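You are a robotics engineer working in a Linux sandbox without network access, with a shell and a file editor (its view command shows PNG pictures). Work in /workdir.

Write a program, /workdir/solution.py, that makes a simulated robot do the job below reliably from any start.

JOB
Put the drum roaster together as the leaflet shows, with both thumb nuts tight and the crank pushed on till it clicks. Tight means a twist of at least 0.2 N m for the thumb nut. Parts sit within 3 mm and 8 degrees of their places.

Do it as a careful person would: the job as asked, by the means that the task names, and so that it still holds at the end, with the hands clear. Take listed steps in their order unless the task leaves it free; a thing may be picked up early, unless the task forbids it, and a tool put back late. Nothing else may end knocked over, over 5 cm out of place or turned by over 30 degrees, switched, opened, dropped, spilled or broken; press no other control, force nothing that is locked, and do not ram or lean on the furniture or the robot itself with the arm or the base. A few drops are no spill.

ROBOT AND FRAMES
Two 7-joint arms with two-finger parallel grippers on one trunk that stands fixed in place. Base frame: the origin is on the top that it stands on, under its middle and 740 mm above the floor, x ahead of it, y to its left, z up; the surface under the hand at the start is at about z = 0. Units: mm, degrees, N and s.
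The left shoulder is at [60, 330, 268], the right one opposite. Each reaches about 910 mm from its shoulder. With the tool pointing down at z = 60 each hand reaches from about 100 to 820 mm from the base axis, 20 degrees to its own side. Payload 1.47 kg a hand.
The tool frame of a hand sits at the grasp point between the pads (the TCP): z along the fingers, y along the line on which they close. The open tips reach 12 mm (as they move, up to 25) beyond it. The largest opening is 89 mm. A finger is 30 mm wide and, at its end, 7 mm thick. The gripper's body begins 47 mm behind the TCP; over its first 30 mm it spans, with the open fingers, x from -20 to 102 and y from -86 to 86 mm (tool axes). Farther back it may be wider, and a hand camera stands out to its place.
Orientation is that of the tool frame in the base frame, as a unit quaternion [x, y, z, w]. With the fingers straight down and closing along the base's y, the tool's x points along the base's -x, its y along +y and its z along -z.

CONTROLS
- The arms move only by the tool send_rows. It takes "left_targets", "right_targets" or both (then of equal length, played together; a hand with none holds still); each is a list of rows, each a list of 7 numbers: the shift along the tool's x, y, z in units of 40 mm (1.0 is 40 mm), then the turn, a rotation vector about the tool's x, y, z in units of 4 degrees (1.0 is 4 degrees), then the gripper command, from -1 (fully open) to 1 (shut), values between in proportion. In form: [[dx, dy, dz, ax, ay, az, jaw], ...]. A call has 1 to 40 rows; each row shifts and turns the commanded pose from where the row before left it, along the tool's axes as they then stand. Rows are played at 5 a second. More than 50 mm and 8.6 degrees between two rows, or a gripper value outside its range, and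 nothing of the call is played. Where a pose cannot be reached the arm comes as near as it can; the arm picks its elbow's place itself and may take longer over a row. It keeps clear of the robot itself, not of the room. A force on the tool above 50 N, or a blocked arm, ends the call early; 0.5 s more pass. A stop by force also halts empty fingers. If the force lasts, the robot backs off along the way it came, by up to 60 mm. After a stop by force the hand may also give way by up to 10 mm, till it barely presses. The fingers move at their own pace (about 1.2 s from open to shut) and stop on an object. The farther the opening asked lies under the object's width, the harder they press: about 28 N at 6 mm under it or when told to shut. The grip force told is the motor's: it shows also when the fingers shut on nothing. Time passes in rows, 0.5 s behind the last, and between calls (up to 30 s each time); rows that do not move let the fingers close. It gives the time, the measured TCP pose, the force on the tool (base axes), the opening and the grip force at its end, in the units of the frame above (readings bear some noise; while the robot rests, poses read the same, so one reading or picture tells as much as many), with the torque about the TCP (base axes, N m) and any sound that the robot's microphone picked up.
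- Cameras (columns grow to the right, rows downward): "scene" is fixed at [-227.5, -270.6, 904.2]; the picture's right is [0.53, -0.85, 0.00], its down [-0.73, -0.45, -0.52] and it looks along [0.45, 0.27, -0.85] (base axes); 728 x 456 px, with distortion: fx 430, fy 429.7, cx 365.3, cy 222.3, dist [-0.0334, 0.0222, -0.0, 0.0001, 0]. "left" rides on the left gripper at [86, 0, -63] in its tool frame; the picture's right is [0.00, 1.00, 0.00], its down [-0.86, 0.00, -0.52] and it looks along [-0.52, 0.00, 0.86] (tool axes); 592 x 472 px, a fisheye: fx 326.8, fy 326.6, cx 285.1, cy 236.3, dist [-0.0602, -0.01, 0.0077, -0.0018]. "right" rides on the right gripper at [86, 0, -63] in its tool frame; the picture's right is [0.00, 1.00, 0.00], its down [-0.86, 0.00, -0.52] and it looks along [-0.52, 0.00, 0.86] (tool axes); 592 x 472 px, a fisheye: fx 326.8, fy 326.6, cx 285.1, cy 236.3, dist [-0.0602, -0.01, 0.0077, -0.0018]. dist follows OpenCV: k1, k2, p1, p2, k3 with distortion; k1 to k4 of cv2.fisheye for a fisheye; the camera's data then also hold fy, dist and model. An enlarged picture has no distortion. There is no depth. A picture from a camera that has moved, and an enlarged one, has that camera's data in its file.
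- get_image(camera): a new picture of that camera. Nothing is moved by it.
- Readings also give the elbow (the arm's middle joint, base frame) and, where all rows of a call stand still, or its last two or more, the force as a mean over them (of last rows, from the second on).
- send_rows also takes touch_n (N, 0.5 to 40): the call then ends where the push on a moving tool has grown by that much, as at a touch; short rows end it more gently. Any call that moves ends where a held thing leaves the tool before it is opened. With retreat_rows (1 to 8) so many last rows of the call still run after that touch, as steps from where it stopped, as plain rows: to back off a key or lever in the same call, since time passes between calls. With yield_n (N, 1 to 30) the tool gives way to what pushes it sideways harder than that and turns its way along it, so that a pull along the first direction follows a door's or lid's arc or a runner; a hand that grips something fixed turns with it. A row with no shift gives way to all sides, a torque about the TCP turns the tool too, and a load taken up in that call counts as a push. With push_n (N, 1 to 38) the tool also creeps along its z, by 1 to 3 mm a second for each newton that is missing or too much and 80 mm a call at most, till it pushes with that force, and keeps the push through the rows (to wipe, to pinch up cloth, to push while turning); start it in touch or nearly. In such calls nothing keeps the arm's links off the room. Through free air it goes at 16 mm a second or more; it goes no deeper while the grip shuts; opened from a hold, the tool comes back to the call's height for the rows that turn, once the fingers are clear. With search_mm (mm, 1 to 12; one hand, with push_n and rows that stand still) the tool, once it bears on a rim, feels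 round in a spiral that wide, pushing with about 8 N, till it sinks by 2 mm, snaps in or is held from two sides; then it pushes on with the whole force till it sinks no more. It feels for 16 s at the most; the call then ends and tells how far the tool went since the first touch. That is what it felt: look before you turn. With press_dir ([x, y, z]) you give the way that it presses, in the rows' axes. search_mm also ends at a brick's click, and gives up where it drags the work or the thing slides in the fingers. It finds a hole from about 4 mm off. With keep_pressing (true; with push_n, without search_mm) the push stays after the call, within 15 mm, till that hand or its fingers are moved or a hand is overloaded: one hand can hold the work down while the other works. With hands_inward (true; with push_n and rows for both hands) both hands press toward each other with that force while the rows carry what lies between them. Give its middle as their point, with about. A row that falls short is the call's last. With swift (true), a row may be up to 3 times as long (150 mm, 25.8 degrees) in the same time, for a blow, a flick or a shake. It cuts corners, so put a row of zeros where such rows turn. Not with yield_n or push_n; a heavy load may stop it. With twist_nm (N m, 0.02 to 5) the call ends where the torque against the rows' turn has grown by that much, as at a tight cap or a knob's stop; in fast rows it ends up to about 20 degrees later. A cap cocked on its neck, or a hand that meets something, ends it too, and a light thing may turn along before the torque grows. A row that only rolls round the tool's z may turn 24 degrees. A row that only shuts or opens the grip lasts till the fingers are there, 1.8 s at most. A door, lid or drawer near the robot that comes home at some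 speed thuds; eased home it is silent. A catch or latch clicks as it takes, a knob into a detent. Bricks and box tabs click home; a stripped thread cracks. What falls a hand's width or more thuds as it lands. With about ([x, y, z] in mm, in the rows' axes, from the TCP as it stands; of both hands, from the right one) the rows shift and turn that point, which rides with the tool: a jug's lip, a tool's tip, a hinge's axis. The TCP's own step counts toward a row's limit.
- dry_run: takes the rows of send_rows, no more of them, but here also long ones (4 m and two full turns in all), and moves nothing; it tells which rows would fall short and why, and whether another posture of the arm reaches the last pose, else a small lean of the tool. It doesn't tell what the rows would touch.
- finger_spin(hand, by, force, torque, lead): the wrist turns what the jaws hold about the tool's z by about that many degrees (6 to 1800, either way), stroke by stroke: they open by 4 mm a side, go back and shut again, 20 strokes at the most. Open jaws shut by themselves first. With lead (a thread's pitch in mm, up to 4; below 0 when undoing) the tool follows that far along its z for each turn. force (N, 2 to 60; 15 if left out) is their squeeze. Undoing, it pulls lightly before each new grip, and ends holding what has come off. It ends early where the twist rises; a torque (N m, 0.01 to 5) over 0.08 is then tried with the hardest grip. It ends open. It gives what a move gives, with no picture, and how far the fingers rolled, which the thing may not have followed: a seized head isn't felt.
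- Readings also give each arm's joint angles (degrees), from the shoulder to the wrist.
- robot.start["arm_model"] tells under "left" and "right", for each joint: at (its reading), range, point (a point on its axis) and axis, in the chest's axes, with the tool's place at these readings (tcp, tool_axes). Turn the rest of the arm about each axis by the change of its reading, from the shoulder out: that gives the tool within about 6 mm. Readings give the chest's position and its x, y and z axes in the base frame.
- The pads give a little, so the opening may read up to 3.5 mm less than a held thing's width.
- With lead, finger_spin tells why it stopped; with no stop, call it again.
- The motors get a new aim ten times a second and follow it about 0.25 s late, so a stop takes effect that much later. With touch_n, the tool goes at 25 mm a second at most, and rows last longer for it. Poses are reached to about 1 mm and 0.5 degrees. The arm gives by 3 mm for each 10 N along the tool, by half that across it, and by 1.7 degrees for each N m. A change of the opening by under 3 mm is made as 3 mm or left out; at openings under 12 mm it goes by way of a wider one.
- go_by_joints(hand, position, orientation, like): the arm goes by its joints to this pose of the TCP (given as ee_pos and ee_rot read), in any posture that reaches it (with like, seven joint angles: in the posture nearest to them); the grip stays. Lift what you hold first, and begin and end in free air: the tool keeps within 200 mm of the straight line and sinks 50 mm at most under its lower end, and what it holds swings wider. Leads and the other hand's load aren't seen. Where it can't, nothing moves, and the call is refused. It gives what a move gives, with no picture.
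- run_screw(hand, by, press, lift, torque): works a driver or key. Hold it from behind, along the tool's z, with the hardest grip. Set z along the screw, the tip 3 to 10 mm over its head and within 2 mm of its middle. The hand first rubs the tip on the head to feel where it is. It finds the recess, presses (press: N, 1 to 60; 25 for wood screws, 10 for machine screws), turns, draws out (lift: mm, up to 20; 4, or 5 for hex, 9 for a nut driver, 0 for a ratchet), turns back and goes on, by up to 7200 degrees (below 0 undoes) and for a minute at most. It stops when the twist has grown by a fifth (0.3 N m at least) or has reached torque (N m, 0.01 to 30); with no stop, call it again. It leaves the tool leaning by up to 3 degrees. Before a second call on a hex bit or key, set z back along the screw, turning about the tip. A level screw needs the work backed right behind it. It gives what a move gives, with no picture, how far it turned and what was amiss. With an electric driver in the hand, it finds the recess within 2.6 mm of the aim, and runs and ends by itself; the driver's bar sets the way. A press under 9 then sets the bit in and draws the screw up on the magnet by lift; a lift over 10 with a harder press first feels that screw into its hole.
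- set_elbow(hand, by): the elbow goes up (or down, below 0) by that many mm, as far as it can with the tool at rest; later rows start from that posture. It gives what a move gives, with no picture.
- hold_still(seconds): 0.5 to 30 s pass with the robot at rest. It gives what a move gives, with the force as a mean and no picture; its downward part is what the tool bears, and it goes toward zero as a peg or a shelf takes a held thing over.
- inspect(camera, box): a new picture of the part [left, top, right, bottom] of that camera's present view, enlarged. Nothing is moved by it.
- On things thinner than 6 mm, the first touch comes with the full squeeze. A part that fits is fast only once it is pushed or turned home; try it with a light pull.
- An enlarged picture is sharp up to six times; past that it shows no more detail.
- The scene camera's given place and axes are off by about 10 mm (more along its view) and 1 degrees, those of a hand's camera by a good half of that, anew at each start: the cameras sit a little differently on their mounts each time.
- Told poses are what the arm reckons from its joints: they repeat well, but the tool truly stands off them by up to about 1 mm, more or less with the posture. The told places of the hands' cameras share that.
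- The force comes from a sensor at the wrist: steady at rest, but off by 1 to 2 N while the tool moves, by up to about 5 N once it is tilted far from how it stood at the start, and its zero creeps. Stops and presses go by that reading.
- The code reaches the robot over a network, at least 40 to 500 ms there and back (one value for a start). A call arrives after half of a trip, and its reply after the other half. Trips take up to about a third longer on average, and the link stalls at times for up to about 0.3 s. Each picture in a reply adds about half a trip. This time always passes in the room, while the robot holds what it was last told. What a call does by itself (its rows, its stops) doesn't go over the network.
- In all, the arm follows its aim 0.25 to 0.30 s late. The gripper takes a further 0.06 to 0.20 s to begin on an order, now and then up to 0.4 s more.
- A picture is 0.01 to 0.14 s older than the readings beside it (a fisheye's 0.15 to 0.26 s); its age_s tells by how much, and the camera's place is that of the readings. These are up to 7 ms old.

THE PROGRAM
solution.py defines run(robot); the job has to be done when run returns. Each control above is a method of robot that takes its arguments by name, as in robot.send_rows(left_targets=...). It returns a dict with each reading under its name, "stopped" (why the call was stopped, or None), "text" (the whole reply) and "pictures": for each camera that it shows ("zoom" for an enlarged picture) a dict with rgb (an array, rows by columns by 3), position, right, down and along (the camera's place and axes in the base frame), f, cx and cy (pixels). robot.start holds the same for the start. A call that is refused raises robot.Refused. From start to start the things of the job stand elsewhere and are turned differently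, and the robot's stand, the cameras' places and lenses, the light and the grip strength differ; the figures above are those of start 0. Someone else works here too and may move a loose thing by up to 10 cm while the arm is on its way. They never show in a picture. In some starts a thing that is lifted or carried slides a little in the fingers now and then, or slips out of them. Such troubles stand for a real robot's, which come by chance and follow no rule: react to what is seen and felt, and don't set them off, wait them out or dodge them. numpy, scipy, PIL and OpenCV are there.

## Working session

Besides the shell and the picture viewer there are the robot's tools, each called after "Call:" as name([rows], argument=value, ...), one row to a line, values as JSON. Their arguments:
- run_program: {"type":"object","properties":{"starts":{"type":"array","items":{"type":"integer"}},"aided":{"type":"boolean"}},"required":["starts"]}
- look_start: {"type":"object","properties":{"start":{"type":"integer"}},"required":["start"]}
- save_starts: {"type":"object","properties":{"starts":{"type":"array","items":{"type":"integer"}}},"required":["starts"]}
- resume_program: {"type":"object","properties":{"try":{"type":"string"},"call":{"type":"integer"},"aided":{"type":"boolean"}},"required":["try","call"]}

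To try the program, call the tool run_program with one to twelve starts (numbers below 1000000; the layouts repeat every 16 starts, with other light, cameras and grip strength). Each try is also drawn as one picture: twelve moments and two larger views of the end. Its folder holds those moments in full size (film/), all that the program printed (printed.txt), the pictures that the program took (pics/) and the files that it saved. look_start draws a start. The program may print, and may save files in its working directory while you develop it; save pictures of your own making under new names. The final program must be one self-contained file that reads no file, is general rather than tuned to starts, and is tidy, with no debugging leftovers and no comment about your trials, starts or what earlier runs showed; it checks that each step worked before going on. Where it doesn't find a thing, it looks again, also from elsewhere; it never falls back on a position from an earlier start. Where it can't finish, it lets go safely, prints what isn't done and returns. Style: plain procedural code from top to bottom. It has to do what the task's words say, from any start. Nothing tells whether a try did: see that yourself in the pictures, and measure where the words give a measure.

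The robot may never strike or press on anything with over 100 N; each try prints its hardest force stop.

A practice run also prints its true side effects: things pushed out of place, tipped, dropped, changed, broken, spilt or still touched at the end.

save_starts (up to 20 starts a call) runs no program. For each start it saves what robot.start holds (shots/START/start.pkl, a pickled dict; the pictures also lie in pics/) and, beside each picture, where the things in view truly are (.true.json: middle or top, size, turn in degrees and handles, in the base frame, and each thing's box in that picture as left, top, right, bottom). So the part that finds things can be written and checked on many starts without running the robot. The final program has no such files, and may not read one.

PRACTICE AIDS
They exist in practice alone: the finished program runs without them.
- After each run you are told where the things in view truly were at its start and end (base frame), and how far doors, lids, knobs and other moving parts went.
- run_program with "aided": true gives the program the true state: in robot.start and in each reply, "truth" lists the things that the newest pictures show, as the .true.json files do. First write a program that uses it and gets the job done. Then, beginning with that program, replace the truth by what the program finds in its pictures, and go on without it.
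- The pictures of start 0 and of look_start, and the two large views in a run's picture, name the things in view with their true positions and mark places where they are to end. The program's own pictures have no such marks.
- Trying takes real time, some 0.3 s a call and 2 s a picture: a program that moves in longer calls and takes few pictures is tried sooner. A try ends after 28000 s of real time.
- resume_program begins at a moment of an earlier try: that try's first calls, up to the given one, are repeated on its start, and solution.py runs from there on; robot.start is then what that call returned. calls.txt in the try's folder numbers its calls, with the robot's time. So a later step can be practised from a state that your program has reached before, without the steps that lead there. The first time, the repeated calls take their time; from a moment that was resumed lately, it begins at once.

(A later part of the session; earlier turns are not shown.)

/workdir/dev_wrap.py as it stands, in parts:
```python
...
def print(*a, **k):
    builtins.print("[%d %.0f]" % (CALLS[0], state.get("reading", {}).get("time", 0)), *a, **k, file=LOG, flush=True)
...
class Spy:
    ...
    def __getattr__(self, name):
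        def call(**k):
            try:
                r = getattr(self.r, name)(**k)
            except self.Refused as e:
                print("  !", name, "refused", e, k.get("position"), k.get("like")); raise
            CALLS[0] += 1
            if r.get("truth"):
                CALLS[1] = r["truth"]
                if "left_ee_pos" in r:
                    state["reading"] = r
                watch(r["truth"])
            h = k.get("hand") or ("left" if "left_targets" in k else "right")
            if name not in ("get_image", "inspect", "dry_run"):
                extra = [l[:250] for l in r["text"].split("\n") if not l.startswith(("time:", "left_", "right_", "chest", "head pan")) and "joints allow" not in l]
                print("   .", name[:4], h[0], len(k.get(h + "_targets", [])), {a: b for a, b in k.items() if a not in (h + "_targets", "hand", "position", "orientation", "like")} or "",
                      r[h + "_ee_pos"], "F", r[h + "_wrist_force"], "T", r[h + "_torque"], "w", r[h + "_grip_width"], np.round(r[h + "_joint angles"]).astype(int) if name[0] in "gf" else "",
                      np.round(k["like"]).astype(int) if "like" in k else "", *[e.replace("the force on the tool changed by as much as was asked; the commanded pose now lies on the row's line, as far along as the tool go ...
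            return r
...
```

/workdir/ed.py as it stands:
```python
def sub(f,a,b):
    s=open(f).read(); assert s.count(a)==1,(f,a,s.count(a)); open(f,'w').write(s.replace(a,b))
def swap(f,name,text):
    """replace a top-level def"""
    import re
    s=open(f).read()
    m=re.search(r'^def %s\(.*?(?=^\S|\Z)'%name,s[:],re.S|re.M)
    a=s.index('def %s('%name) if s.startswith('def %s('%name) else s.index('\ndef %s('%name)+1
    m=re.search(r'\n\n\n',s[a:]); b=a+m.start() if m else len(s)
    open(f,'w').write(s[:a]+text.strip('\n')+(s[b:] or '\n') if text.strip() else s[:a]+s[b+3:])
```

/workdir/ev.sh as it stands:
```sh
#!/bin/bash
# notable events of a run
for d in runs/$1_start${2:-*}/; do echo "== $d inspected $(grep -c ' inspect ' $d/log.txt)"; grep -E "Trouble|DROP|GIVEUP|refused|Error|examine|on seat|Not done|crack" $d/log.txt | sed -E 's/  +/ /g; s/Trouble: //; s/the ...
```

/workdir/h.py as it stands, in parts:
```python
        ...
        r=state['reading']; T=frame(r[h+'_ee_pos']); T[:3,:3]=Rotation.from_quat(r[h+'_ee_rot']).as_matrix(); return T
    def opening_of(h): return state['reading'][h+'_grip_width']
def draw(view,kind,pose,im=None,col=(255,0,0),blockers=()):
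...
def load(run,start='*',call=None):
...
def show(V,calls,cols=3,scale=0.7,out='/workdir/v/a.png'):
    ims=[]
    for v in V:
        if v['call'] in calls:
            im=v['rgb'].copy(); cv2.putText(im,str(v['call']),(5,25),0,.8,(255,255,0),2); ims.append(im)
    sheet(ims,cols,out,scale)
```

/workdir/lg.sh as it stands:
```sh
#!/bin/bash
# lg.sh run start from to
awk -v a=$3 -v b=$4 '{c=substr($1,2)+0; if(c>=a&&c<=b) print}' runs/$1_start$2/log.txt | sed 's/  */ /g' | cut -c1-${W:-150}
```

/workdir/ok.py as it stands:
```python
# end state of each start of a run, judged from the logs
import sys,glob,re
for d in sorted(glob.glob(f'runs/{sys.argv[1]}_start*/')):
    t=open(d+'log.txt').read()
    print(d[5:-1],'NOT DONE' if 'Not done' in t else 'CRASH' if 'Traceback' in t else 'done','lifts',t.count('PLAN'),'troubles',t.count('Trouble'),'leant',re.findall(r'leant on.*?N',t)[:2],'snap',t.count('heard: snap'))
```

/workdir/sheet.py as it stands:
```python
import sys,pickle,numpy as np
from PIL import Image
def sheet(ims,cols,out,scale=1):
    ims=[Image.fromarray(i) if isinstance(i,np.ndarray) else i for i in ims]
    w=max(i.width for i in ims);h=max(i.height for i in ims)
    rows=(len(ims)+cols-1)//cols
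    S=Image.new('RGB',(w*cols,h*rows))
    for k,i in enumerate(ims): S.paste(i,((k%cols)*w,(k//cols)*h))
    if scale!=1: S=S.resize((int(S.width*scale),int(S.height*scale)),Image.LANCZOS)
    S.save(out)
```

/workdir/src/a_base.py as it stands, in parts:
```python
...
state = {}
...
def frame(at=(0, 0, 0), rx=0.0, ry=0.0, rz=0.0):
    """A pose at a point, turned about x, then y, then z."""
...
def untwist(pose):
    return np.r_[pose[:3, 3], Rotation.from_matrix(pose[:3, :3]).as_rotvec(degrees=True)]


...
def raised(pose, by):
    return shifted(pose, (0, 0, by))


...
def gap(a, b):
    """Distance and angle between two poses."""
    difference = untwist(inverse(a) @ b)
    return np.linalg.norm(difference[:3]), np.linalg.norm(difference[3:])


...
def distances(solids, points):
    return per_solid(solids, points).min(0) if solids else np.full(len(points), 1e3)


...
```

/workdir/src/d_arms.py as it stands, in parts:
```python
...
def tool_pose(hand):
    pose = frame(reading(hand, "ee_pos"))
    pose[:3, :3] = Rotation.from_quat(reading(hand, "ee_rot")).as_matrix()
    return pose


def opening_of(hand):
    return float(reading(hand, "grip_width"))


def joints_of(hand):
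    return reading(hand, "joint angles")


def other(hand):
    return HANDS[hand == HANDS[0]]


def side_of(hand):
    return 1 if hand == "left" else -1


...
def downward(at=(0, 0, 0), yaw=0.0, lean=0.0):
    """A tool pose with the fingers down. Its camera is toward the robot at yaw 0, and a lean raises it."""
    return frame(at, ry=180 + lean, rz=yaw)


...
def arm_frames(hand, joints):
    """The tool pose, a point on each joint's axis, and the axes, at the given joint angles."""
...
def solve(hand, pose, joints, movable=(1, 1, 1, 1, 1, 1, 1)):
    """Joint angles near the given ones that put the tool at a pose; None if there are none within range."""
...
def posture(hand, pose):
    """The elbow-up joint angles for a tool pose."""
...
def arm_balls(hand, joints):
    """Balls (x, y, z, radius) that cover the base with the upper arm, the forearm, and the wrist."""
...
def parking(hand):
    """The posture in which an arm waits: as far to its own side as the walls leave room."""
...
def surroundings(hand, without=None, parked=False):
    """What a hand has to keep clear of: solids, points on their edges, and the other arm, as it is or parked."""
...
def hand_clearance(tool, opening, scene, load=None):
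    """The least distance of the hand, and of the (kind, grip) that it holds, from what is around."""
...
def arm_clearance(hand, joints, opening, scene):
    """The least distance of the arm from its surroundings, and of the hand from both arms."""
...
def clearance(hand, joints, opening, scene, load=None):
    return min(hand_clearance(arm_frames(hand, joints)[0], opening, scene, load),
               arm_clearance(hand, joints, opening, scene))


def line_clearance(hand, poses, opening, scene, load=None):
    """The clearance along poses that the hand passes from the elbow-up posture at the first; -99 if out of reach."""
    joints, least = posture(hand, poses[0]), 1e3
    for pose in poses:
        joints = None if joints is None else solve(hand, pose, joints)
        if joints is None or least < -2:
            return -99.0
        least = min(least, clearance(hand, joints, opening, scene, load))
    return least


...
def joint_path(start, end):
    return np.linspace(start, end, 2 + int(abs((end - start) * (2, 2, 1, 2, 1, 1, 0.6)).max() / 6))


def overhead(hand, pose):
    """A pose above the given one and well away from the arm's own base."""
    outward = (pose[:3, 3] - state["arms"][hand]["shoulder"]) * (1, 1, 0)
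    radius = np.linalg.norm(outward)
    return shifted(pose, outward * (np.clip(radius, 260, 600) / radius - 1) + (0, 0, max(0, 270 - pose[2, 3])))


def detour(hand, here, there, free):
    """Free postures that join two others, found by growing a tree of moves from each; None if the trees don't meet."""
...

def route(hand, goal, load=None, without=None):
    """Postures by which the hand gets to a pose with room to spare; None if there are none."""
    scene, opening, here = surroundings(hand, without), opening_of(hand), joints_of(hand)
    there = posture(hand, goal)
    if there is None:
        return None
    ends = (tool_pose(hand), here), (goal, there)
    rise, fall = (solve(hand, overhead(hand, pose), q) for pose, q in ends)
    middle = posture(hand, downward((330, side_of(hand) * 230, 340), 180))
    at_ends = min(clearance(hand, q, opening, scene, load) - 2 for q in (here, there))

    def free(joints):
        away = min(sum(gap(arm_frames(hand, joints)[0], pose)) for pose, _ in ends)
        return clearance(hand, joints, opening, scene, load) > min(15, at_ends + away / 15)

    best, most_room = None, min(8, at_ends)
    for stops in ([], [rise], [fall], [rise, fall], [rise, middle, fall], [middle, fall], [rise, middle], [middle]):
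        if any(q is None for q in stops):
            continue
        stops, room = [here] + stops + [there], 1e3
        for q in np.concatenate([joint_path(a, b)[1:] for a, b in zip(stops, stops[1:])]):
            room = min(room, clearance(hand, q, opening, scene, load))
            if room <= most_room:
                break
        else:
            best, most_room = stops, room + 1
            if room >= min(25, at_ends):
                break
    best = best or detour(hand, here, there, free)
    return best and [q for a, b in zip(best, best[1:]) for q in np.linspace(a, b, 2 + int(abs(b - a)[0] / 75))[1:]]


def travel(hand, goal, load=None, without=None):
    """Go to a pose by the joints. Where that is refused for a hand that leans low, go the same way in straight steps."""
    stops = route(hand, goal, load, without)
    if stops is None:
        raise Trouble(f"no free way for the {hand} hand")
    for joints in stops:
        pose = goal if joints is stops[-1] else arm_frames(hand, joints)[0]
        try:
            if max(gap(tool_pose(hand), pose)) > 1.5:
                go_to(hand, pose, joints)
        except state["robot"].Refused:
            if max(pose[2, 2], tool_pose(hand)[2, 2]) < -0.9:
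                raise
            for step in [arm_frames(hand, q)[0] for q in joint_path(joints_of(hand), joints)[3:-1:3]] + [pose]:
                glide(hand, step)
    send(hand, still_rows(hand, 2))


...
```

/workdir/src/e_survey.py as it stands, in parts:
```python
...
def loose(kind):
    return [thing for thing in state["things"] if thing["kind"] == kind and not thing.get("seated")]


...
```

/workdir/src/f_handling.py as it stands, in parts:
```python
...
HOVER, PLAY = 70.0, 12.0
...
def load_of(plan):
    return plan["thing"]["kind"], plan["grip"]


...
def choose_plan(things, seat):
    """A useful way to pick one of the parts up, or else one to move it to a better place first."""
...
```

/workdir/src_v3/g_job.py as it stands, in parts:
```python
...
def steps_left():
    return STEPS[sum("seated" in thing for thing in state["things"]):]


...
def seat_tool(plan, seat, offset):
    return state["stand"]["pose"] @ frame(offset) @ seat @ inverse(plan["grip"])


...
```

Call:
run_program(starts=[58,59,60,61,62], aided=true)

```text
start 58: the program ran to its end; ended at 1076 s after 430 calls; force stops 0; side effects: none; picture: runs/032_start58/film.png
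truly, at the start (base frame, mm): chaff pan middle [90.0, 122.0, 9.0], turned 15.0 degrees; spirit burner middle [406.0, 226.0, 21.0], turned -93.0 degrees; flame ring middle [238.0, -345.0, 9.0], turned 52.0 degrees; wind screen middle [299.0, 263.0, 48.0], turned -147.0 degrees; roasting drum middle [231.0, -232.0, 52.0], turned -91.0 degrees; bearing cap middle [340.0, 153.0, 7.0], turned 7.0 degrees; bearing cap middle [232.0, 99.0, 7.0], turned -160.0 degrees; thumb nut middle [451.0, 169.0, 7.0], turned 124.0 degrees; thumb nut middle [190.0, 313.0, 7.0], turned 59.0 degrees; roaster crank middle [186.0, -30.0, 11.0], turned 173.0 degrees; leaflet middle [538.0, -152.0, 133.0], turned -106.0 degrees; drum rest middle [222.0, -232.0, 6.0], turned -91.0 degrees
truly, at the end (base frame, mm): chaff pan middle [340.0, -35.0, 15.0], turned -91.0 degrees; spirit burner middle [340.0, -34.0, 30.0], turned 135.0 degrees; flame ring middle [340.0, -34.0, 51.0], turned -80.0 degrees; wind screen middle [383.0, -36.0, 54.0], turned -91.0 degrees; roasting drum middle [339.0, -43.0, 125.0], turned -1.0 degrees; bearing cap middle [338.0, -120.0, 132.0], turned -91.0 degrees; bearing cap middle [341.0, 51.0, 132.0], turned -91.0 degrees; thumb nut middle [359.0, 50.0, 146.0], turned -123.0 degrees; thumb nut middle [356.0, -120.0, 146.0], turned -7.0 degrees; roaster crank middle [337.0, -165.0, 98.0], turned 0.0 degrees; burr spindle middle [425.0, 554.0, 67.0], turned -91.0 degrees; grounds drawer middle [281.0, 547.0, 22.0], turned -91.0 degrees; drilled block middle [425.0, 554.0, 10.0], turned -91.0 degrees; wooden crank grip middle [253.0, 452.0, 19.0], turned -91.0 degrees; mill crank middle [375.0, 450.0, 15.0], turned -1.0 degrees; leaflet middle [627.0, 710.0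, 133.0], turned -91.0 degrees

start 59: the program ran to its end; ended at 1406 s after 631 calls; force stops 1, the hardest at 76 N; side effects: none; picture: runs/032_start59/film.png
truly, at the start (base frame, mm): chaff pan middle [139.0, -184.0, 9.0], turned 33.0 degrees; spirit burner middle [466.0, 59.0, 21.0], turned -100.0 degrees; flame ring middle [323.0, 110.0, 9.0], turned -150.0 degrees; wind screen middle [155.0, 164.0, 48.0], turned -56.0 degrees; roasting drum middle [391.0, -308.0, 52.0], turned -84.0 degrees; bearing cap middle [392.0, 298.0, 7.0], turned -17.0 degrees; bearing cap middle [122.0, -9.0, 7.0], turned 129.0 degrees; thumb nut middle [238.0, -61.0, 7.0], turned 171.0 degrees; thumb nut middle [265.0, 81.0, 7.0], turned 163.0 degrees; roaster crank middle [477.0, -412.0, 11.0], turned -110.0 degrees; drum rest middle [382.0, -309.0, 6.0], turned -84.0 degrees; leaflet middle [637.0, -22.0, 133.0], turned -85.0 degrees
truly, at the end (base frame, mm): chaff pan middle [374.0, -86.0, 15.0], turned -83.0 degrees; spirit burner middle [374.0, -86.0, 30.0], turned 17.0 degrees; wind screen middle [418.0, -81.0, 54.0], turned -83.0 degrees; roasting drum middle [375.0, -94.0, 125.0], turned -173.0 degrees; bearing cap middle [364.0, -1.0, 132.0], turned -83.0 degrees; bearing cap middle [384.0, -170.0, 132.0], turned -82.0 degrees; thumb nut middle [382.0, 1.0, 146.0], turned 46.0 degrees; thumb nut middle [401.0, -168.0, 146.0], turned -54.0 degrees; roaster crank middle [386.0, -216.0, 98.0], turned -173.0 degrees; burr spindle middle [380.0, 509.0, 67.0], turned -83.0 degrees; leaflet middle [559.0, 691.0, 133.0], turned -83.0 degrees; drilled block middle [380.0, 509.0, 10.0], turned -83.0 degrees; grounds drawer middle [238.0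, 482.0, 22.0], turned -83.0 degrees; mill hopper middle [312.0, 833.0, 28.0], turned -83.0 degrees; mill crank middle [345.0, 399.0, 15.0], turned 7.0 degrees; wooden crank grip middle [223.0, 385.0, 19.0], turned -83.0 degrees

start 60: the program ran to its end; ended at 1166 s after 429 calls; force stops 0; side effects: none; picture: runs/032_start60/film.png
truly, at the start (base frame, mm): chaff pan middle [223.0, 122.0, 9.0], turned 20.0 degrees; spirit burner middle [389.0, 130.0, 21.0], turned -115.0 degrees; flame ring middle [224.0, 38.0, 9.0], turned 85.0 degrees; wind screen middle [535.0, 266.0, 48.0], turned -126.0 degrees; roasting drum middle [397.0, -231.0, 52.0], turned -92.0 degrees; bearing cap middle [490.0, 24.0, 7.0], turned -83.0 degrees; bearing cap middle [450.0, 115.0, 7.0], turned 19.0 degrees; thumb nut middle [354.0, 219.0, 7.0], turned -14.0 degrees; thumb nut middle [227.0, 272.0, 7.0], turned -175.0 degrees; roaster crank middle [471.0, -333.0, 11.0], turned 178.0 degrees; leaflet middle [643.0, -51.0, 133.0], turned -90.0 degrees; drum rest middle [388.0, -231.0, 6.0], turned -92.0 degrees; wooden crank grip middle [279.0, 437.0, 19.0], turned -90.0 degrees; mill crank middle [401.0, 436.0, 15.0], turned 0.0 degrees
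truly, at the end (base frame, mm): chaff pan middle [371.0, -48.0, 15.0], turned 89.0 degrees; spirit burner middle [370.0, -49.0, 30.0], turned 34.0 degrees; flame ring middle [370.0, -48.0, 51.0], turned -66.0 degrees; wind screen middle [414.0, -49.0, 54.0], turned -90.0 degrees; roasting drum middle [369.0, -57.0, 125.0], turned 0.0 degrees; bearing cap middle [369.0, -133.0, 132.0], turned 89.0 degrees; bearing cap middle [370.0, 36.0, 132.0], turned 89.0 degrees; thumb nut middle [388.0, 36.0, 146.0], turned -8.0 degrees; thumb nut middle [387.0, -134.0, 146.0], turned -19.0 degrees; roaster crank middle [368.0, -179.0, 98.0], turned 176.0 degrees; burr spindle middle [450.0, 541.0, 67.0], turned -90.0 degrees; grounds drawer middle [306.0, 532.0, 22.0], turned -90.0 degrees; drilled block middle [450.0, 541.0, 10.0], turned -90.0 degrees; wooden crank grip middle [279.0, 437.0, 19.0], turned -90.0 degrees; mill crank middle [401.0, 436.0, 15.0], turned 0.0 degrees

start 61: the program ran to its end; ended at 962 s after 402 calls; force stops 0; side effects: none; picture: runs/032_start61/film.png
truly, at the start (base frame, mm): chaff pan middle [151.0, 54.0, 9.0], turned -91.0 degrees; spirit burner middle [411.0, 146.0, 21.0], turned -77.0 degrees; flame ring middle [86.0, -181.0, 9.0], turned 65.0 degrees; wind screen middle [459.0, 343.0, 48.0], turned -159.0 degrees; roasting drum middle [331.0, -159.0, 52.0], turned -102.0 degrees; bearing cap middle [169.0, 227.0, 7.0], turned 60.0 degrees; bearing cap middle [323.0, 240.0, 7.0], turned -11.0 degrees; thumb nut middle [411.0, 252.0, 7.0], turned -50.0 degrees; thumb nut middle [366.0, 364.0, 7.0], turned -166.0 degrees; roaster crank middle [176.0, -305.0, 11.0], turned 133.0 degrees; leaflet middle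 [602.0, 4.0, 133.0], turned -91.0 degrees; drum rest middle [323.0, -158.0, 6.0], turned -102.0 degrees
truly, at the end (base frame, mm): chaff pan middle [346.0, 19.0, 15.0], turned 85.0 degrees; spirit burner middle [346.0, 18.0, 30.0], turned -152.0 degrees; flame ring middle [346.0, 19.0, 51.0], turned -149.0 degrees; wind screen middle [390.0, 15.0, 54.0], turned -95.0 degrees; roasting drum middle [345.0, 10.0, 125.0], turned -5.0 degrees; bearing cap middle [339.0, -66.0, 132.0], turned -95.0 degrees; bearing cap middle [354.0, 103.0, 132.0], turned 85.0 degrees; thumb nut middle [371.0, 102.0, 146.0], turned -55.0 degrees; thumb nut middle [357.0, -67.0, 146.0], turned -8.0 degrees; roaster crank middle [332.0, -111.0, 98.0], turned 175.0 degrees; grounds drawer middle [326.0, 602.0, 22.0], turned -95.0 degrees; burr spindle middle [470.0, 600.0, 67.0], turned -95.0 degrees; wooden crank grip middle [292.0, 510.0, 19.0], turned -95.0 degrees; drilled block middle [470.0, 600.0, 10.0], turned -95.0 degrees; mill crank middle [414.0, 500.0, 15.0], turned -5.0 degrees

start 62: the program ran to its end; ended at 1100 s after 466 calls; force stops 0; side effects: none; picture: runs/032_start62/film.png
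truly, at the start (base frame, mm): chaff pan middle [124.0, 46.0, 9.0], turned 37.0 degrees; spirit burner middle [426.0, 320.0, 21.0], turned -5.0 degrees; flame ring middle [203.0, -117.0, 9.0], turned 148.0 degrees; wind screen middle [221.0, 432.0, 48.0], turned 86.0 degrees; roasting drum middle [359.0, -75.0, 52.0], turned -77.0 degrees; bearing cap middle [302.0, 420.0, 7.0], turned -34.0 degrees; bearing cap middle [180.0, 222.0, 7.0], turned -114.0 degrees; thumb nut middle [261.0, 263.0, 7.0], turned -132.0 degrees; thumb nut middle [434.0, 185.0, 7.0], turned -15.0 degrees; roaster crank middle [110.0, -146.0, 11.0], turned -45.0 degrees; drum rest middle [351.0, -77.0, 6.0], turned -77.0 degrees; leaflet middle [590.0, 135.0, 133.0], turned -84.0 degrees
truly, at the end (base frame, mm): chaff pan middle [319.0, 135.0, 15.0], turned 93.0 degrees; spirit burner middle [319.0, 134.0, 30.0], turned 129.0 degrees; flame ring middle [319.0, 134.0, 51.0], turned 101.0 degrees; wind screen middle [363.0, 137.0, 54.0], turned -86.0 degrees; roasting drum middle [319.0, 127.0, 125.0], turned -176.0 degrees; bearing cap middle [314.0, 220.0, 132.0], turned 93.0 degrees; bearing cap middle [325.0, 49.0, 132.0], turned -86.0 degrees; thumb nut middle [342.0, 51.0, 146.0], turned 165.0 degrees; thumb nut middle [331.0, 220.0, 146.0], turned -2.0 degrees; roaster crank middle [325.0, 5.0, 98.0], turned -176.0 degrees; burr spindle middle [355.0, 728.0, 67.0], turned -86.0 degrees; mill crank middle [314.0, 620.0, 15.0], turned 4.0 degrees; wooden crank grip middle [192.0, 612.0, 19.0], turned -86.0 degrees; drilled block middle [355.0, 728.0, 10.0], turned -86.0 degrees; grounds drawer middle [212.0, 709.0, 22.0], turned -86.0 degrees; drum rest middle [351.0, -77.0,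 6.0], turned -77.0 degrees
```

```bash
cd /workdir && python ok.py 032; ./ev.sh 032
```

```text
032_start58 done lifts 14 troubles 0 leant [] snap 1
032_start59 done lifts 20 troubles 4 leant [] snap 1
032_start60 done lifts 14 troubles 2 leant [] snap 1
032_start61 done lifts 13 troubles 0 leant [] snap 1
032_start62 done lifts 16 troubles 0 leant [] snap 1
== runs/032_start58/ inspected 10
== runs/032_start59/ inspected 10
[249 394] SLIP was stopped
[265 426] examine cap [387. 265. 8.] [1. 0. 0.] 0 66
[291 475] examine cap [398. 262. 8.] [1. 0. 0.] 5 75
[306 505] ! go_by_joints refused it found no way there
[323 534] the right hand was stopped: stopped (right hand): the force on the tool passed its limit at 76 N (th
[330 544] examine cap [421. 143. 7.] [0. 0. 1.] 0 70
[339 567] the cap is not where it was.
[357 602] examine cap [446. 236. 7.] [0. 0. 1.] 0 64
[430 727] SLIP was stopped
[446 758] examine cap [185. -77. 8.] [1. 0. 0.] 0 70
[474 815] examine cap [158. -75. 8.] [1. 0. 0.] 0 103
[507 882] examine cap [182. 45. 7.] [0. 0. 1.] 0 90
== runs/032_start60/ inspected 10
[230 438] the cap is not where it was.
[248 477] examine cap [508. 76. 7.] [1. 0. 0.] 0 56
[257 508] the cap was not grasped properly.
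[275 546] examine cap [507. 78. 7.] [0. 0. 1.] 0 64
== runs/032_start61/ inspected 10
== runs/032_start62/ inspected 10
[283 449] ! go_by_joints refused it found no way there
```

```bash
cd /workdir && W=250 ./lg.sh 032 59 291 340 | grep -v "^\[[0-9 ]*\] cap "
```

```text
[291 475] examine cap [398. 262. 8.] [1. 0. 0.] 5 75
[291 475] SNAP
[291 475] PLAN cap right 54 15 (array([422. , 141.89, 0. ]), array([-0., -0., 1.])) None
[292 484] . go_b l 0 [388.5, 252.2, 269.8] F [0.1, 0.5, -0.3] T [-0.09, 0.03, -0.02] w 88.4 [ 24 -34 1 143 -20 65 81] [ 25 -33 0 143 -21 66 81]
[293 486] . go_b l 0 [328.6, 598.6, 398.1] F [-0.3, 0.2, -0.1] T [-0.06, -0.03, 0.0] w 88.4 [-43 -17 -2 107 0 91 1] [-45 -17 0 107 0 91 0]
[294 487] . send l 2 [328.5, 598.7, 398.2] F [-0.5, 0.4, 0.1] T [-0.08, -0.06, -0.01] w 88.4 
[295 490] . go_b r 0 [594.3, -207.4, 272.7] F [-0.5, -0.1, -0.4] T [0.02, -0.08, 0.05] w 27.2 [ 18 9 1 101 -17 65 -51] [ 19 9 0 101 -17 65 -51]
[296 492] . go_b r 0 [353.9, 250.7, 92.4] F [-1.5, 0.2, 0.4] T [-0.02, -0.19, -0.02] w 27.2 [ 66 35 2 96 -36 40 -101] [ 68 35 0 96 -35 39 -102]
[297 493] . send r 2 [354.5, 252.1, 91.9] F [-1.6, 0.2, -0.2] T [-0.04, -0.23, -0.01] w 27.2 
[298 495] . send r 3 [354.6, 251.4, 91.8] F [-1.1, -0.2, 0.7] T [0.01, -0.1, 0.02] w 66.3 
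[299 495] sight cap [ 0.26 0.68 -0.31 -0.43 -0.07 -0.06] 0.73
[300 498] . send r 10 {'touch_n': 6} [373.7, 256.6, 51.6] F [-0.8, -0.6, 0.5] T [0.07, -0.09, 0.04] w 66.3 
[301 498] sight cap [ 0.26 0.23 0.2 0.29 -0.05 0.01] 0.58
[302 500] . send r 6 {'touch_n': 6} [382.9, 259.4, 29.0] F [-1.1, -0.4, 0.6] T [0.04, -0.12, 0.03] w 66.3 
[303 502] . send r 3 [383.1, 259.3, 29.2] F [-1.5, -0.7, 1.3] T [-0.02, -0.15, 0.0] w 54.1 
[304 503] held bearing cap [-3.7 0. 25.6 90. ] [397. 263. 16.]
[304 503] . send r 5 [382.9, 259.6, 37.4] F [-1.1, -0.1, -0.7] T [-0.01, -0.14, 0.02] w 54.1 
[305 505] . send r 7 [353.2, 252.4, 91.4] F [-0.9, -0.3, -0.7] T [0.03, -0.11, 0.03] w 54.1 
[306 505] grip cap [-0.41 0.72 -0.23 -0.27 0.46 5.28] 0.85
[306 505] ! go_by_joints refused it found no way there; nothing moved [340.48682998487, 117.76617496993997, 54.53409251218519] [74.26487867904324, 25.989064127640344, 0.0, 131.67904494028787, -110.797871648256, 55.11969401138378, 156.64554071166322]
[307 508] . send r 6 [352.9, 227.8, 78.9] F [-1.2, -0.3, -0.4] T [0.03, -0.11, 0.05] w 54.1 
[308 509] . send r 6 [353.4, 204.3, 68.4] F [-1.1, -0.2, -0.6] T [0.01, -0.11, 0.04] w 54.1 
[309 511] . send r 6 [354.7, 182.9, 61.6] F [-1.9, -0.1, -0.6] T [-0.01, -0.18, 0.05] w 54.1 
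[310 513] . send r 6 [354.3, 163.9, 57.5] F [-1.9, -0.5, -0.2] T [0.04, -0.13, 0.1] w 54.1 
[311 515] . send r 6 [355.9, 149.5, 54.5] F [-1.5, -0.6, -0.4] T [0.03, -0.08, 0.1] w 54.1 
[312 517] . send r 6 [354.5, 136.6, 53.7] F [-2.0, -0.7, -1.0] T [0.05, -0.18, 0.1] w 54.1 
[313 519] . send r 6 [351.8, 127.2, 54.1] F [-2.2, -0.6, -0.8] T [0.01, -0.15, 0.08] w 54.1 
[314 520] . send r 6 [345.5, 120.4, 54.1] F [-2.2, -1.1, -0.3] T [0.03, -0.06, 0.12] w 54.1 
[315 522] . send r 5 [340.9, 118.0, 54.9] F [-2.1, 0.2, -0.4] T [-0.07, -0.08, -0.07] w 54.1 
[316 523] . send r 2 [340.9, 118.1, 54.9] F [-1.9, 0.1, -0.7] T [-0.06, -0.09, -0.06] w 54.1 
[317 523] grip cap [ 0.28 -0.16 -0.01 -0.15 0.01 -0.85] 0.87
[318 527] . send r 15 {'touch_n': 6} [400.9, 136.5, 28.1] F [-2.1, -0.5, -0.3] T [-0.03, -0.07, 0.03] w 54.1 
[319 529] TRUTH bearing cap [422.0, 142.0, 9.0] -164.0 1
[319 529] . send r 15 {'touch_n': 3} [401.8, 136.7, 23.2] F [-2.1, -0.7, 1.3] T [-0.1, -0.03, 0.0] w 54.1 stopped in row 7 (right hand): touch
[320 530] . send r 3 [401.8, 136.7, 23.2] F [-2.3, -0.3, 0.8] T [-0.05, -0.05, -0.01] w 58.5 
[321 532] . send r 7 [341.3, 118.3, 53.4] F [-2.5, -0.3, 0.4] T [-0.03, -0.12, -0.02] w 58.5 
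[322 532] sight cap [ 0.5 -0.96 0.05 0. -0.06 -0.48] 0.87
[323 534] . go_b r 0 [405.0, 87.1, 71.6] F [-2.7, 1.6, 1.0] T [-0.11, -0.07, -0.06] w 58.5 [112 37 -49 127 -93 32 152] [ 72 22 -35 122 -68 48 111] stops so far: 1, the hardest at 76 N stopped (right hand): the force on the tool passed its limit at 76
[323 534] Trouble: the right hand was stopped: stopped (right hand): the force on the tool passed its limit at 76 N (the readings are from after the stop); the commanded pose is now the measured one.
[324 536] . go_b r 0 [409.5, 142.5, 155.4] F [-1.1, -0.3, -0.3] T [0.03, -0.18, 0.04] w 58.5 [ 59 21 0 104 -25 49 82] [ 59 21 0 105 -25 49 82] stops so far: 1, the hardest at 76 N
[325 537] . send r 2 [409.1, 142.6, 155.1] F [-1.0, 0.0, 0.1] T [-0.01, -0.14, 0.02] w 58.5 stops so far: 1, the hardest at 76 N
[326 539] . send r 3 [409.1, 142.6, 155.0] F [-1.1, -0.2, 0.1] T [0.02, -0.16, 0.04] w 88.4 stops so far: 1, the hardest at 76 N
[328 543] . go_b r 0 [426.8, 132.4, 154.9] F [-0.1, 0.8, 0.2] T [-0.13, -0.03, 0.01] w 88.4 [ 44 22 2 104 24 48 -81] [ 46 22 0 104 25 49 -82] stops so far: 1, the hardest at 76 N
[329 544] . send r 2 [427.0, 132.3, 154.8] F [0.1, 0.7, 0.3] T [-0.11, -0.01, 0.03] w 88.4 stops so far: 1, the hardest at 76 N
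[330 544] examine cap [421. 143. 7.] [0. 0. 1.] 0 70
[330 544] SNAP
[330 544] PLAN cap left 54 15 False None
[331 555] . go_b r 0 [387.8, -520.8, 398.4] F [-0.2, 0.1, 0.2] T [-0.03, -0.04, 0.0] w 88.4 [-31 -17 0 107 0 91 0] [-30 -17 0 107 0 91 0] stops so far: 1, the hardest at 76 N
[332 556] . send r 2 [388.8, -520.2, 398.6] F [0.2, 0.3, 0.0] T [-0.04, 0.01, 0.01] w 88.4 stops so far: 1, the hardest at 76 N
[333 558] . send l 3 [328.1, 599.0, 398.1] F [-0.1, 0.2, 0.1] T [-0.05, 0.0, -0.01] w 65.6 stops so far: 1, the hardest at 76 N
[334 561] . go_b l 0 [422.1, 143.2, 270.1] F [-0.3, 0.2, 0.1] T [-0.04, -0.02, -0.01] w 65.6 [ 26 -13 2 124 0 70 43] [ 27 -13 0 124 0 69 43] stops so far: 1, the hardest at 76 N
[335 563] . go_b l 0 [421.8, 142.6, 95.1] F [-0.1, 0.1, 0.1] T [-0.03, 0.0, 0.0] w 65.6 [ 25 1 2 140 0 39 44] [ 27 1 0 140 0 39 43] stops so far: 1, the hardest at 76 N
[336 564] . send l 2 [421.8, 142.6, 95.1] F [-0.2, 0.2, 0.1] T [-0.05, -0.02, -0.01] w 65.6 stops so far: 1, the hardest at 76 N
[337 564] sight cap [ 0.48 -0.74 -0.22 0. 0.08 -0.81] 0.77
[338 567] TRUTH bearing cap [444.0, 236.0, 7.0] -160.0 0
[338 567] . send l 11 {'touch_n': 6} [421.6, 141.7, 49.0] F [-0.6, 0.0, -0.2] T [-0.01, -0.06, -0.01] w 65.6 stops so far: 1, the hardest at 76 N
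[339 567] sight cap [-4.06 -1.88 0.01 -0. 0. -7.68] 0.14
[339 567] Trouble: the cap is not where it was.
[339 567] SNAP
[340 569] . send l 5 [421.6, 141.6, 49.1] F [-0.1, -0.2, -0.1] T [0.02, 0.0, -0.01] w 65.6 stops so far: 1, the hardest at 76 N
```

```bash
cd /workdir && grep "^\[323 " runs/032_start59/log.txt | cut -c1-700; sed -n 320,326p runs/032_start59/calls.txt | cut -c1-500; cat > t15.py <<'E'
exec(open('h.py').read())
V=load(32,59,330)
show(V,[317,322,325,326,327,329,330],3,0.7)
print(untwist(state['stand']['right']),[(t['kind'],t['pose'][:3,3].round()) for t in state['things']])
E
python t15.py; grep -h "refused" runs/0[23]*/log.txt | sed -E 's/\.[0-9]+//g' | cut -c1-170 | sort -u
```

```text
[323 534]    . go_b r 0  [405.0, 87.1, 71.6] F [-2.7, 1.6, 1.0] T [-0.11, -0.07, -0.06] w 58.5 [112  37 -49 127 -93  32 152] [ 72  22 -35 122 -68  48 111] stops so far: 1, the hardest at 76 N stopped (right hand): the force on the tool passed its limit at 76 N (the readings are from after the stop); the commanded pose is now the measured one
[323 534] Trouble: the right hand was stopped: stopped (right hand): the force on the tool passed its limit at 76 N (the readings are from after the stop); the commanded pose is now the measured one.
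320 530.1 s send_rows
321 532.2 s send_rows
322 532.3 s inspect
323 534.1 s go_by_joints
324 536.4 s go_by_joints
325 537.4 s send_rows
326 539.2 s send_rows
[373.84 -85.58   6.35   0.     0.   -83.23] [('stand', array([375., -86.,   7.])), ('leaflet', array([543., -28.,   0.])), ('drum', array([374., -86., 125.])), ('drum rest', array([ 383., -309.,   -1.])), ('screen', array([417., -81.,   7.])), ('pan', array([374., -86.,   6.])), ('burner', array([374., -86.,  10.])), ('crank', array([ 513., -397.,   13.])), ('cap', array([122., -10.,  -0.])), ('nut', array([238., -62.,   0.])), ('nut', array([265.,  81.,  -0.])), ('ring', array([374., -86.,  42.])), ('cap', array([421., 142.,  -0.]))]
[1 118]   ! go_by_joints refused it found no way there; nothing moved [592, 309, 404] [-5, -19, 0, 131, -97, 2, 100]
[151 230]   ! go_by_joints refused it found no way there; nothing moved [540, 313, 193] [-18, -1, 0, 148, 110, 60, -148]
[154 229]   ! go_by_joints refused it found no way there; nothing moved [132, -0, 198] [64, 12, 0, 110, 17, 101, -160]
[158 288]   ! go_by_joints refused it found no way there; nothing moved [420, 82, 162] [3, 37, 0, 106, 59, 107, -149]
[160 256]   ! go_by_joints refused it found no way there; nothing moved [435, 192, 68] [-6, 20, 0, 132, 61, 69, -152]
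[195 365]   ! go_by_joints refused it found no way there; nothing moved [432, 164, 66] [-1, 12, 0, 146, 86, 59, -155]
[197 369]   ! go_by_joints refused it found no way there; nothing moved [377, 223, 62] [-11, 20, 0, 134, 48, 75, -158]
[2 120]   ! go_by_joints refused it found no way there; nothing moved [592, 309, 404] [-5, -19, 0, 131, -97, 2, 100]
[200 325]   ! go_by_joints refused it found no way there; nothing moved [434, 170, 62] [-3, 21, 0, 133, 64, 68, -153]
[201 367]   ! go_by_joints refused it found no way there; nothing moved [228, 58, 165] [70, 5, 0, 123, -16, 88, 160]
[229 450]   ! go_by_joints refused it found no way there; nothing moved [415, 47, 62] [65, 53, 0, 77, -41, 96, 144]
[237 554]   ! go_by_joints refused it found no way there; nothing moved [372, 541, 69] [-12, 33, 0, 110, -34, 89, 157]
[238 445]   ! go_by_joints refused it found no way there; nothing moved [431, 166, 63] [-1, 12, 0, 147, 87, 58, -155]
[249 381]   ! go_by_joints refused it found no way there; nothing moved [156, 102, 177] [57, 21, 0, 104, 37, 91, -141]
[279 455]   ! go_by_joints refused it found no way there; nothing moved [381, 165, 60] [-1, 21, 0, 133, 53, 73, -157]
[280 522]   ! go_by_joints refused it found no way there; nothing moved [426, 154, 62] [70, 74, 0, 39, -46, 104, 129]
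[283 449]   ! go_by_joints refused it found no way there; nothing moved [264, 227, 246] [19, -32, 0, 142, 5, 89, 16]
[306 505]   ! go_by_joints refused it found no way there; nothing moved [340, 117, 54] [74, 25, 0, 131, -110, 55, 156]
[308 650]   ! go_by_joints refused it found no way there; nothing moved [388, 107, 62] [70, 65, 0, 54, -38, 107, 141]
[321 604]   ! go_by_joints refused it found no way there; nothing moved [232, 144, 60] [52, 56, 0, 71, 36, 102, -147]
[327 500]   ! go_by_joints refused it found no way there; nothing moved [156, -142, 215] [56, -2, 0, 144, 99, 62, -140]
[344 636]   ! go_by_joints refused it found no way there; nothing moved [361, 169, 63] [-2, 18, 0, 137, 53, 73, -158]
[407 839]   ! go_by_joints refused it found no way there; nothing moved [315, 54, 62] [20, 24, 0, 127, 49, 76, -155]
[416 765]   ! go_by_joints refused it found no way there; nothing moved [164, 170, 163] [78, 11, 0, 113, -0, 54, 134]
[435 797]   ! go_by_joints refused it found no way there; nothing moved [164, 169, 167] [78, 11, 0, 113, 0, 55, 134]
[436 799]   ! go_by_joints refused it found no way there; nothing moved [167, 172, 167] [77, 11, 0, 112, 0, 55, 134]
[487 864]   ! go_by_joints refused it found no way there; nothing moved [182, -638, 60] [-38, 21, 0, 134, -48, 76, 159]
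[488 1018]   ! go_by_joints refused it found no way there; nothing moved [263, 227, 245] [19, -32, 1, 141, 5, 89, 16]
[500 934]   ! go_by_joints refused it found no way there; nothing moved [483, 182, 62] [-3, 34, 0, 110, 49, 80, -149]
[529 987]   ! go_by_joints refused it found no way there; nothing moved [426, 220, 62] [-10, 12, 0, 147, 80, 61, -157]
[540 868]   ! go_by_joints refused it found no way there; nothing moved [235, 77, 61] [51, 50, 0, 81, 27, 103, -157]
[565 911]   ! go_by_joints refused it found no way there; nothing moved [231, 79, 61] [52, 51, 0, 79, 26, 104, -157]
[75 114]   ! go_by_joints refused it found no way there; nothing moved [372, 359, 176] [23, -1, 0, 136, -39, 86, 146]
[75 115]   ! go_by_joints refused it found no way there; nothing moved [540, 313, 190] [-5, -7, 0, 143, -97, 2, 100]
[782 1577]   ! go_by_joints refused it found no way there; nothing moved [236, -178, 84] [62, 63, 0, 46, 17, 111, -156]
[81 125]   ! go_by_joints refused it found no way there; nothing moved [468, 289, 269] [23, -33, -9, 151, 130, -3, -134]
```

```bash
cd /workdir && cat > t15.py <<'E'
exec(open('h.py').read())
V=load(32,59,330)
T=[v for v in V if v['call']==322][0]['tool']; hand='right'
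like=np.array([72,22,-35,122,-68,48,111.]); stop=np.array([112,37,-49,127,-93,32,152.])
print('like',untwist(arm_frames(hand,like)[0]).round(),'stop',untwist(arm_frames(hand,stop)[0]).round(),'start',untwist(T).round())
scene=surroundings(hand,parked=True)
def parts(hand,q,opening,scene,load=None):
    upper, fore, wrist = arm_balls(hand, q); balls = np.r_[upper[upper[:, 2] > 200], fore, wrist]
    T=arm_frames(hand, q)[0]
    d=distances(scene["solids"], balls[:, :3])-balls[:,3]
    return dict(hand=round(hand_clearance(T,opening,scene,load)),solid=round(d.min()),ball=balls[d.argmin()].round(),low=round((balls[:,2]-balls[:,3]).min()))
print(parts(hand,stop,58,scene))
for j3 in (0,-20,-35,-49,-55):
    q=solve(hand,T,np.array([74-.8*j3,26,j3,131,-110,55,156.]),(1,1,0,1,1,1,1))
    print(j3,q if q is None else (q.round(),parts(hand,q,58,scene)))
q=solve(hand,T,np.array([112,36,-49,131,-110,55,156.]),(1,1,0,1,1,1,1))
state['arms'][hand]['range']
print(state['arms'][hand]['range'])
E
python t15.py
```

```text
like [ 563. -119.  144.  137.  -22.   68.] stop [ 404.   91.   73. -150.  -12.  -96.] start [ 341.  118.   53. -143.  -21.  -91.]
{'hand': 5, 'solid': -25, 'ball': array([ 48., -13., 410.,  45.]), 'low': 100}
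0 (array([  74.,   26.,    0.,  132., -111.,   54.,  157.]), {'hand': 17, 'solid': -3, 'ball': array([123.,  52., 162.,  45.]), 'low': 81})
-20 (array([  93.,   28.,  -20.,  131., -108.,   46.,  159.]), {'hand': 17, 'solid': -3, 'ball': array([123.,  52., 162.,  45.]), 'low': 81})
-35 (array([ 107.,   31.,  -35.,  130., -106.,   39.,  162.]), {'hand': 17, 'solid': -30, 'ball': array([ 37., -26., 422.,  45.]), 'low': 81})
-49 None
-55 None
[[-175.  175.]
 [-116.  118.]
 [-175.  175.]
 [  -3.  181.]
 [-175.  175.]
 [ -95.  178.]
 [-175.  175.]]
```

View /workdir/v/a.png

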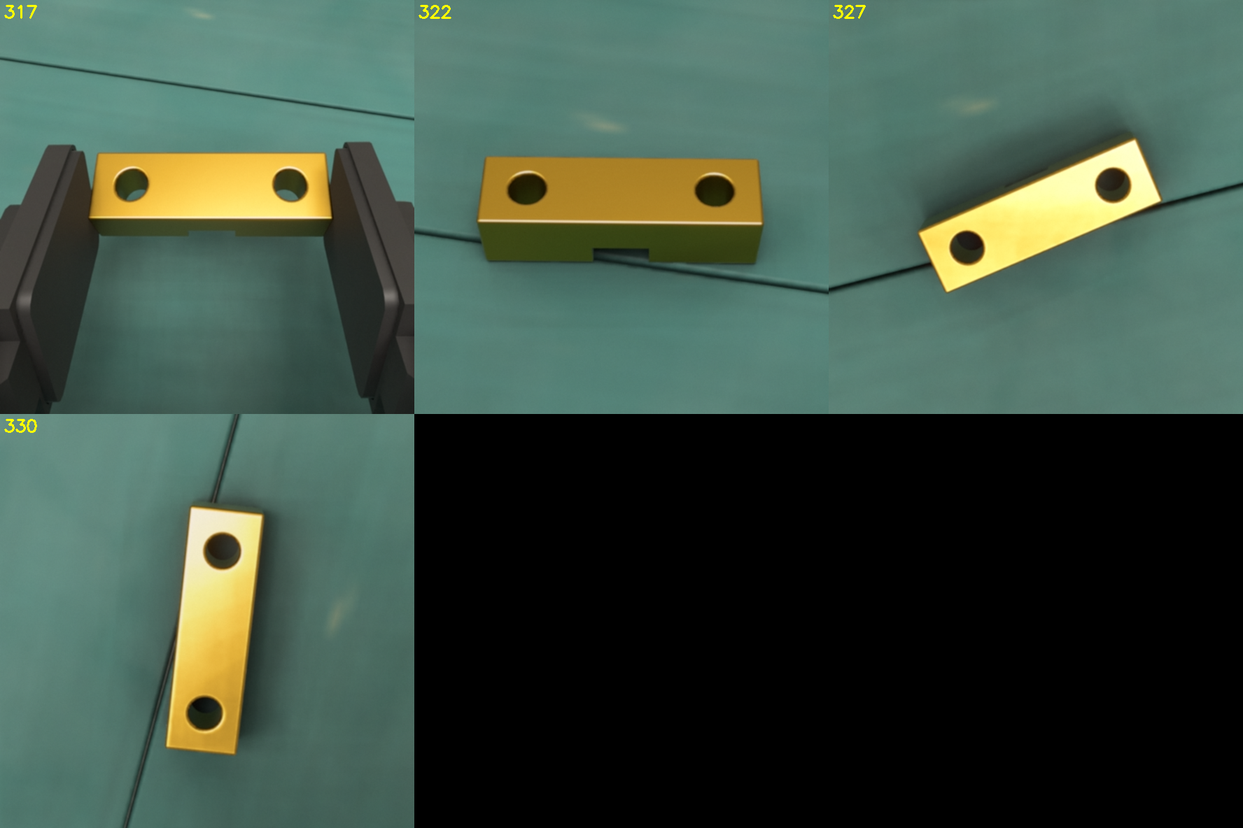

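```bash
cd /workdir && cat > /tmp/e.py <<'E'
import sys; sys.path.insert(0,'/workdir')
from ed import *
D='src/d_arms.py'
s=open(D).read(); a=s.index('def route('); b=s.index('def travel(')
open('old_route.py','w').write(s[a:b].replace('def route(','def old_route(').replace('clearance(hand, q, opening, scene, load)','clearances(hand, q, opening, scene, load).min()').replace('clearance(hand, joints, opening, scene, load)','clearances(hand, joints, opening, scene, load).min()'))
swap(D,'clearance','''
def clearances(hand, joints, opening, scene, load=None):
    return np.array([hand_clearance(arm_frames(hand, joints)[0], opening, scene, load),
                     arm_clearance(hand, joints, opening, scene)])
''')
sub(D,'least = min(least, clearance(hand, joints, opening, scene, load))','least = min(least, *clearances(hand, joints, opening, scene, load))')
swap(D,'route','''
def route(hand, goal, load=None, without=None):
    """Postures by which the hand gets to a pose with room to spare; None if there are none."""
    scene, opening, here = surroundings(hand, without), opening_of(hand), joints_of(hand)
    there = posture(hand, goal)
    if there is None:
        return None
    ends = [(arm_frames(hand, q)[0], q, clearances(hand, q, opening, scene, load)) for q in (here, there)]
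    rise, fall = (solve(hand, overhead(hand, pose), q) for pose, q, _ in ends)
    middle = posture(hand, downward((330, side_of(hand) * 230, 340), 180))

    def room_at(joints):
        """The least clearance. One that is growing from what it is at an end of the way is as good as any."""
        tool, found = arm_frames(hand, joints)[0], clearances(hand, joints, opening, scene, load)
        growing = np.min([at_end - 2 + sum(gap(tool, pose)) / 15 for pose, _, at_end in ends], 0)
        return found[found < growing].min(initial=1e3)

    best, most_room = None, 8
    for stops in ([], [rise], [fall], [rise, fall], [rise, middle, fall], [middle, fall], [rise, middle], [middle]):
        if most_room > 25 or any(q is None for q in stops):
            continue
        stops, room = [here] + stops + [there], 1e3
        for q in np.concatenate([joint_path(a, b)[1:] for a, b in zip(stops, stops[1:])]):
            room = min(room, room_at(q))
            if room <= most_room:
                break
        else:
            best, most_room = stops, room + 1
    best = best or detour(hand, here, there, lambda q: room_at(q) > 12)
    return best and [q for a, b in zip(best, best[1:]) for q in np.linspace(a, b, 2 + int(abs(b - a)[0] / 75))[1:]]
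''')
E
python /tmp/e.py && grep -n "[^_]clearance(" src/*.py; cat > t17.py <<'E'
exec(open('h.py').read()); exec(open('old_route.py').read())
def put(hand,q,w):
    T=arm_frames(hand,q)[0]; r=state['reading']; r[hand+'_ee_pos']=T[:3,3]; r[hand+'_ee_rot']=Rotation.from_matrix(T[:3,:3]).as_quat(); r[hand+'_joint angles']=q; r[hand+'_grip_width']=w
n=0
def both(tag,hand,goal,ld=None,wo=None):
    global n; n+=1
    out=[]; scene=surroundings(hand,wo)
    for f in (old_route,route):
        t=time.time(); r=f(hand,goal,ld,wo); t=time.time()-t
        c=None if r is None else np.min([clearances(hand,q,opening_of(hand),scene,ld) for a,b in zip([joints_of(hand)]+r,r) for q in joint_path(a,b)],0).round()
        out.append((r and len(r),c,round(t,1)))
    if out[1][0] is None or out[1][2]>3 or out[1][1].min()<4 or out[0][0] is None or out[0][1].min()<4: print(tag,out,flush=True)
for d in eval(sys.argv[1]):
    D=pickle.load(open(glob.glob(f'runs/03[0-2]_start{d}/pics.pkl')[0],'rb'))['snaps']
    for c in sorted(D):
        state.clear(); state.update(pickle.loads(D[c]))
        if state['plan'] or not steps_left() or not loose(steps_left()[0][0]): continue
        kind,seat,entry,height=steps_left()[0]
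        try: p=choose_plan(loose(kind),seat)
        except Trouble: continue
        if 'slide' in p: continue
        h=p['hand']; o=other(h); tag=f'{d}@{c} {kind}'
        if gap(tool_pose(o),arm_frames(o,parking(o))[0])[0]>20: both(tag+' park',o,arm_frames(o,parking(o))[0])
        put(o,parking(o),opening_of(o))
        hover=p['origin']@p['tool']@frame((0,0,-HOVER)); state['reading'][h+'_grip_width']=min(opening_of(h),p['width']+PLAY)
        both(tag+' go',h,hover); put(h,posture(h,hover),p['width'])
        goal=raised(p['place'],3)@p['tool']@frame((0,0,-HOVER)) if 'place' in p else seat_tool(p,p['seat'],((entry+14)*(kind=='crank'),0,height))
        both(tag+' carry',h,goal,load_of(p),p['thing'])
print(n,'routes')
E
(timeout 560 python t17.py "[49,52,57,60,62,53]" > /tmp/a 2>&1 & timeout 560 python t17.py "[59,55,50,58,61,54]" > /tmp/b 2>&1; wait); cat /tmp/a /tmp/b | sed 's/array//g'
```

```text
52@332 nut go [(3, ([22., 23.]), 5.4), (2, ([19., 30.]), 7.3)]
52@332 nut carry [(4, ([16., 24.]), 3.1), (3, ([13., 32.]), 3.7)]
52@423 crank go [(4, ([19., 14.]), 5.5), (4, ([19., 13.]), 5.5)]
52@423 crank carry [(4, ([16., 14.]), 4.1), (4, ([16., 14.]), 4.4)]
52@450 crank carry [(3, ([18., 38.]), 8.9), (4, ([13., 15.]), 5.5)]
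57@149 pan carry [(3, ([16., 28.]), 3.7), (4, ([19., 12.]), 3.2)]
```

```bash
cd /workdir && cat > t15.py <<'E'
import sys; sys.argv=['','[]']
exec(open('t17.py').read())
V=load(32,59,330)
T=[v for v in V if v['call']==322][0]['tool']; G=[v for v in V if v['call']==327][0]['tool']; hand='right'
put('left',parking('left'),88)
state['arms'][hand]['range'][6]=(-190,190)
for j3 in (-35,-45,-50):
    q=solve(hand,T,np.array([74-.8*j3,26,j3,131,-110,55,156.]),(1,1,0,1,1,1,1)); put(hand,q,58.5); scene=surroundings(hand)
    for f in (old_route,route):
        t=time.time(); r=f(hand,G)
        print(j3,f.__name__,r and [arm_frames(hand,x)[0][:3,3].round() for x in r], r and np.min([clearances(hand,x,58.5,scene) for a,b in zip([q]+r,r) for x in joint_path(a,b)],0).round(),round(time.time()-t,1))
E
python t15.py
```

```text
0 routes
-35 old_route [array([409., 143., 155.])] [ 17. -30.] 0.2
-35 route [array([409., 143., 155.])] [ 17. -30.] 0.2
-45 old_route [array([409., 143., 155.])] [ 17. -49.] 0.2
-45 route [array([409., 143., 155.])] [ 17. -49.] 0.2
-50 old_route [array([409., 143., 155.])] [ 17. -57.] 0.2
-50 route [array([409., 143., 155.])] [ 17. -57.] 0.2
```

```bash
cd /workdir && sed -i "s/G=\[v for v in V if v\['call'\]==327\]\[0\]\['tool'\]/G=arm_frames('right',parking('right'))[0]/; s/(-35,-45,-50)/(-45,-52)/" t15.py && python t15.py
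```

```text
0 routes
-45 old_route [array([ 575., -291.,  217.]), array([ 389., -520.,  398.])] [-21. -49.] 0.2
-45 route [array([341., 118., 270.]), array([ 522., -172.,  314.]), array([ 479., -413.,  346.]), array([ 389., -520.,  398.])] [ 17. -49.] 0.2
-52 old_route [array([ 565., -121.,  151.]), array([ 535., -416.,  258.]), array([ 389., -520.,  398.])] [-24. -58.] 0.2
-52 route [array([341., 118., 270.]), array([ 520., -176.,  316.]), array([ 475., -414.,  349.]), array([ 389., -520.,  398.])] [ 17. -58.] 0.3
```

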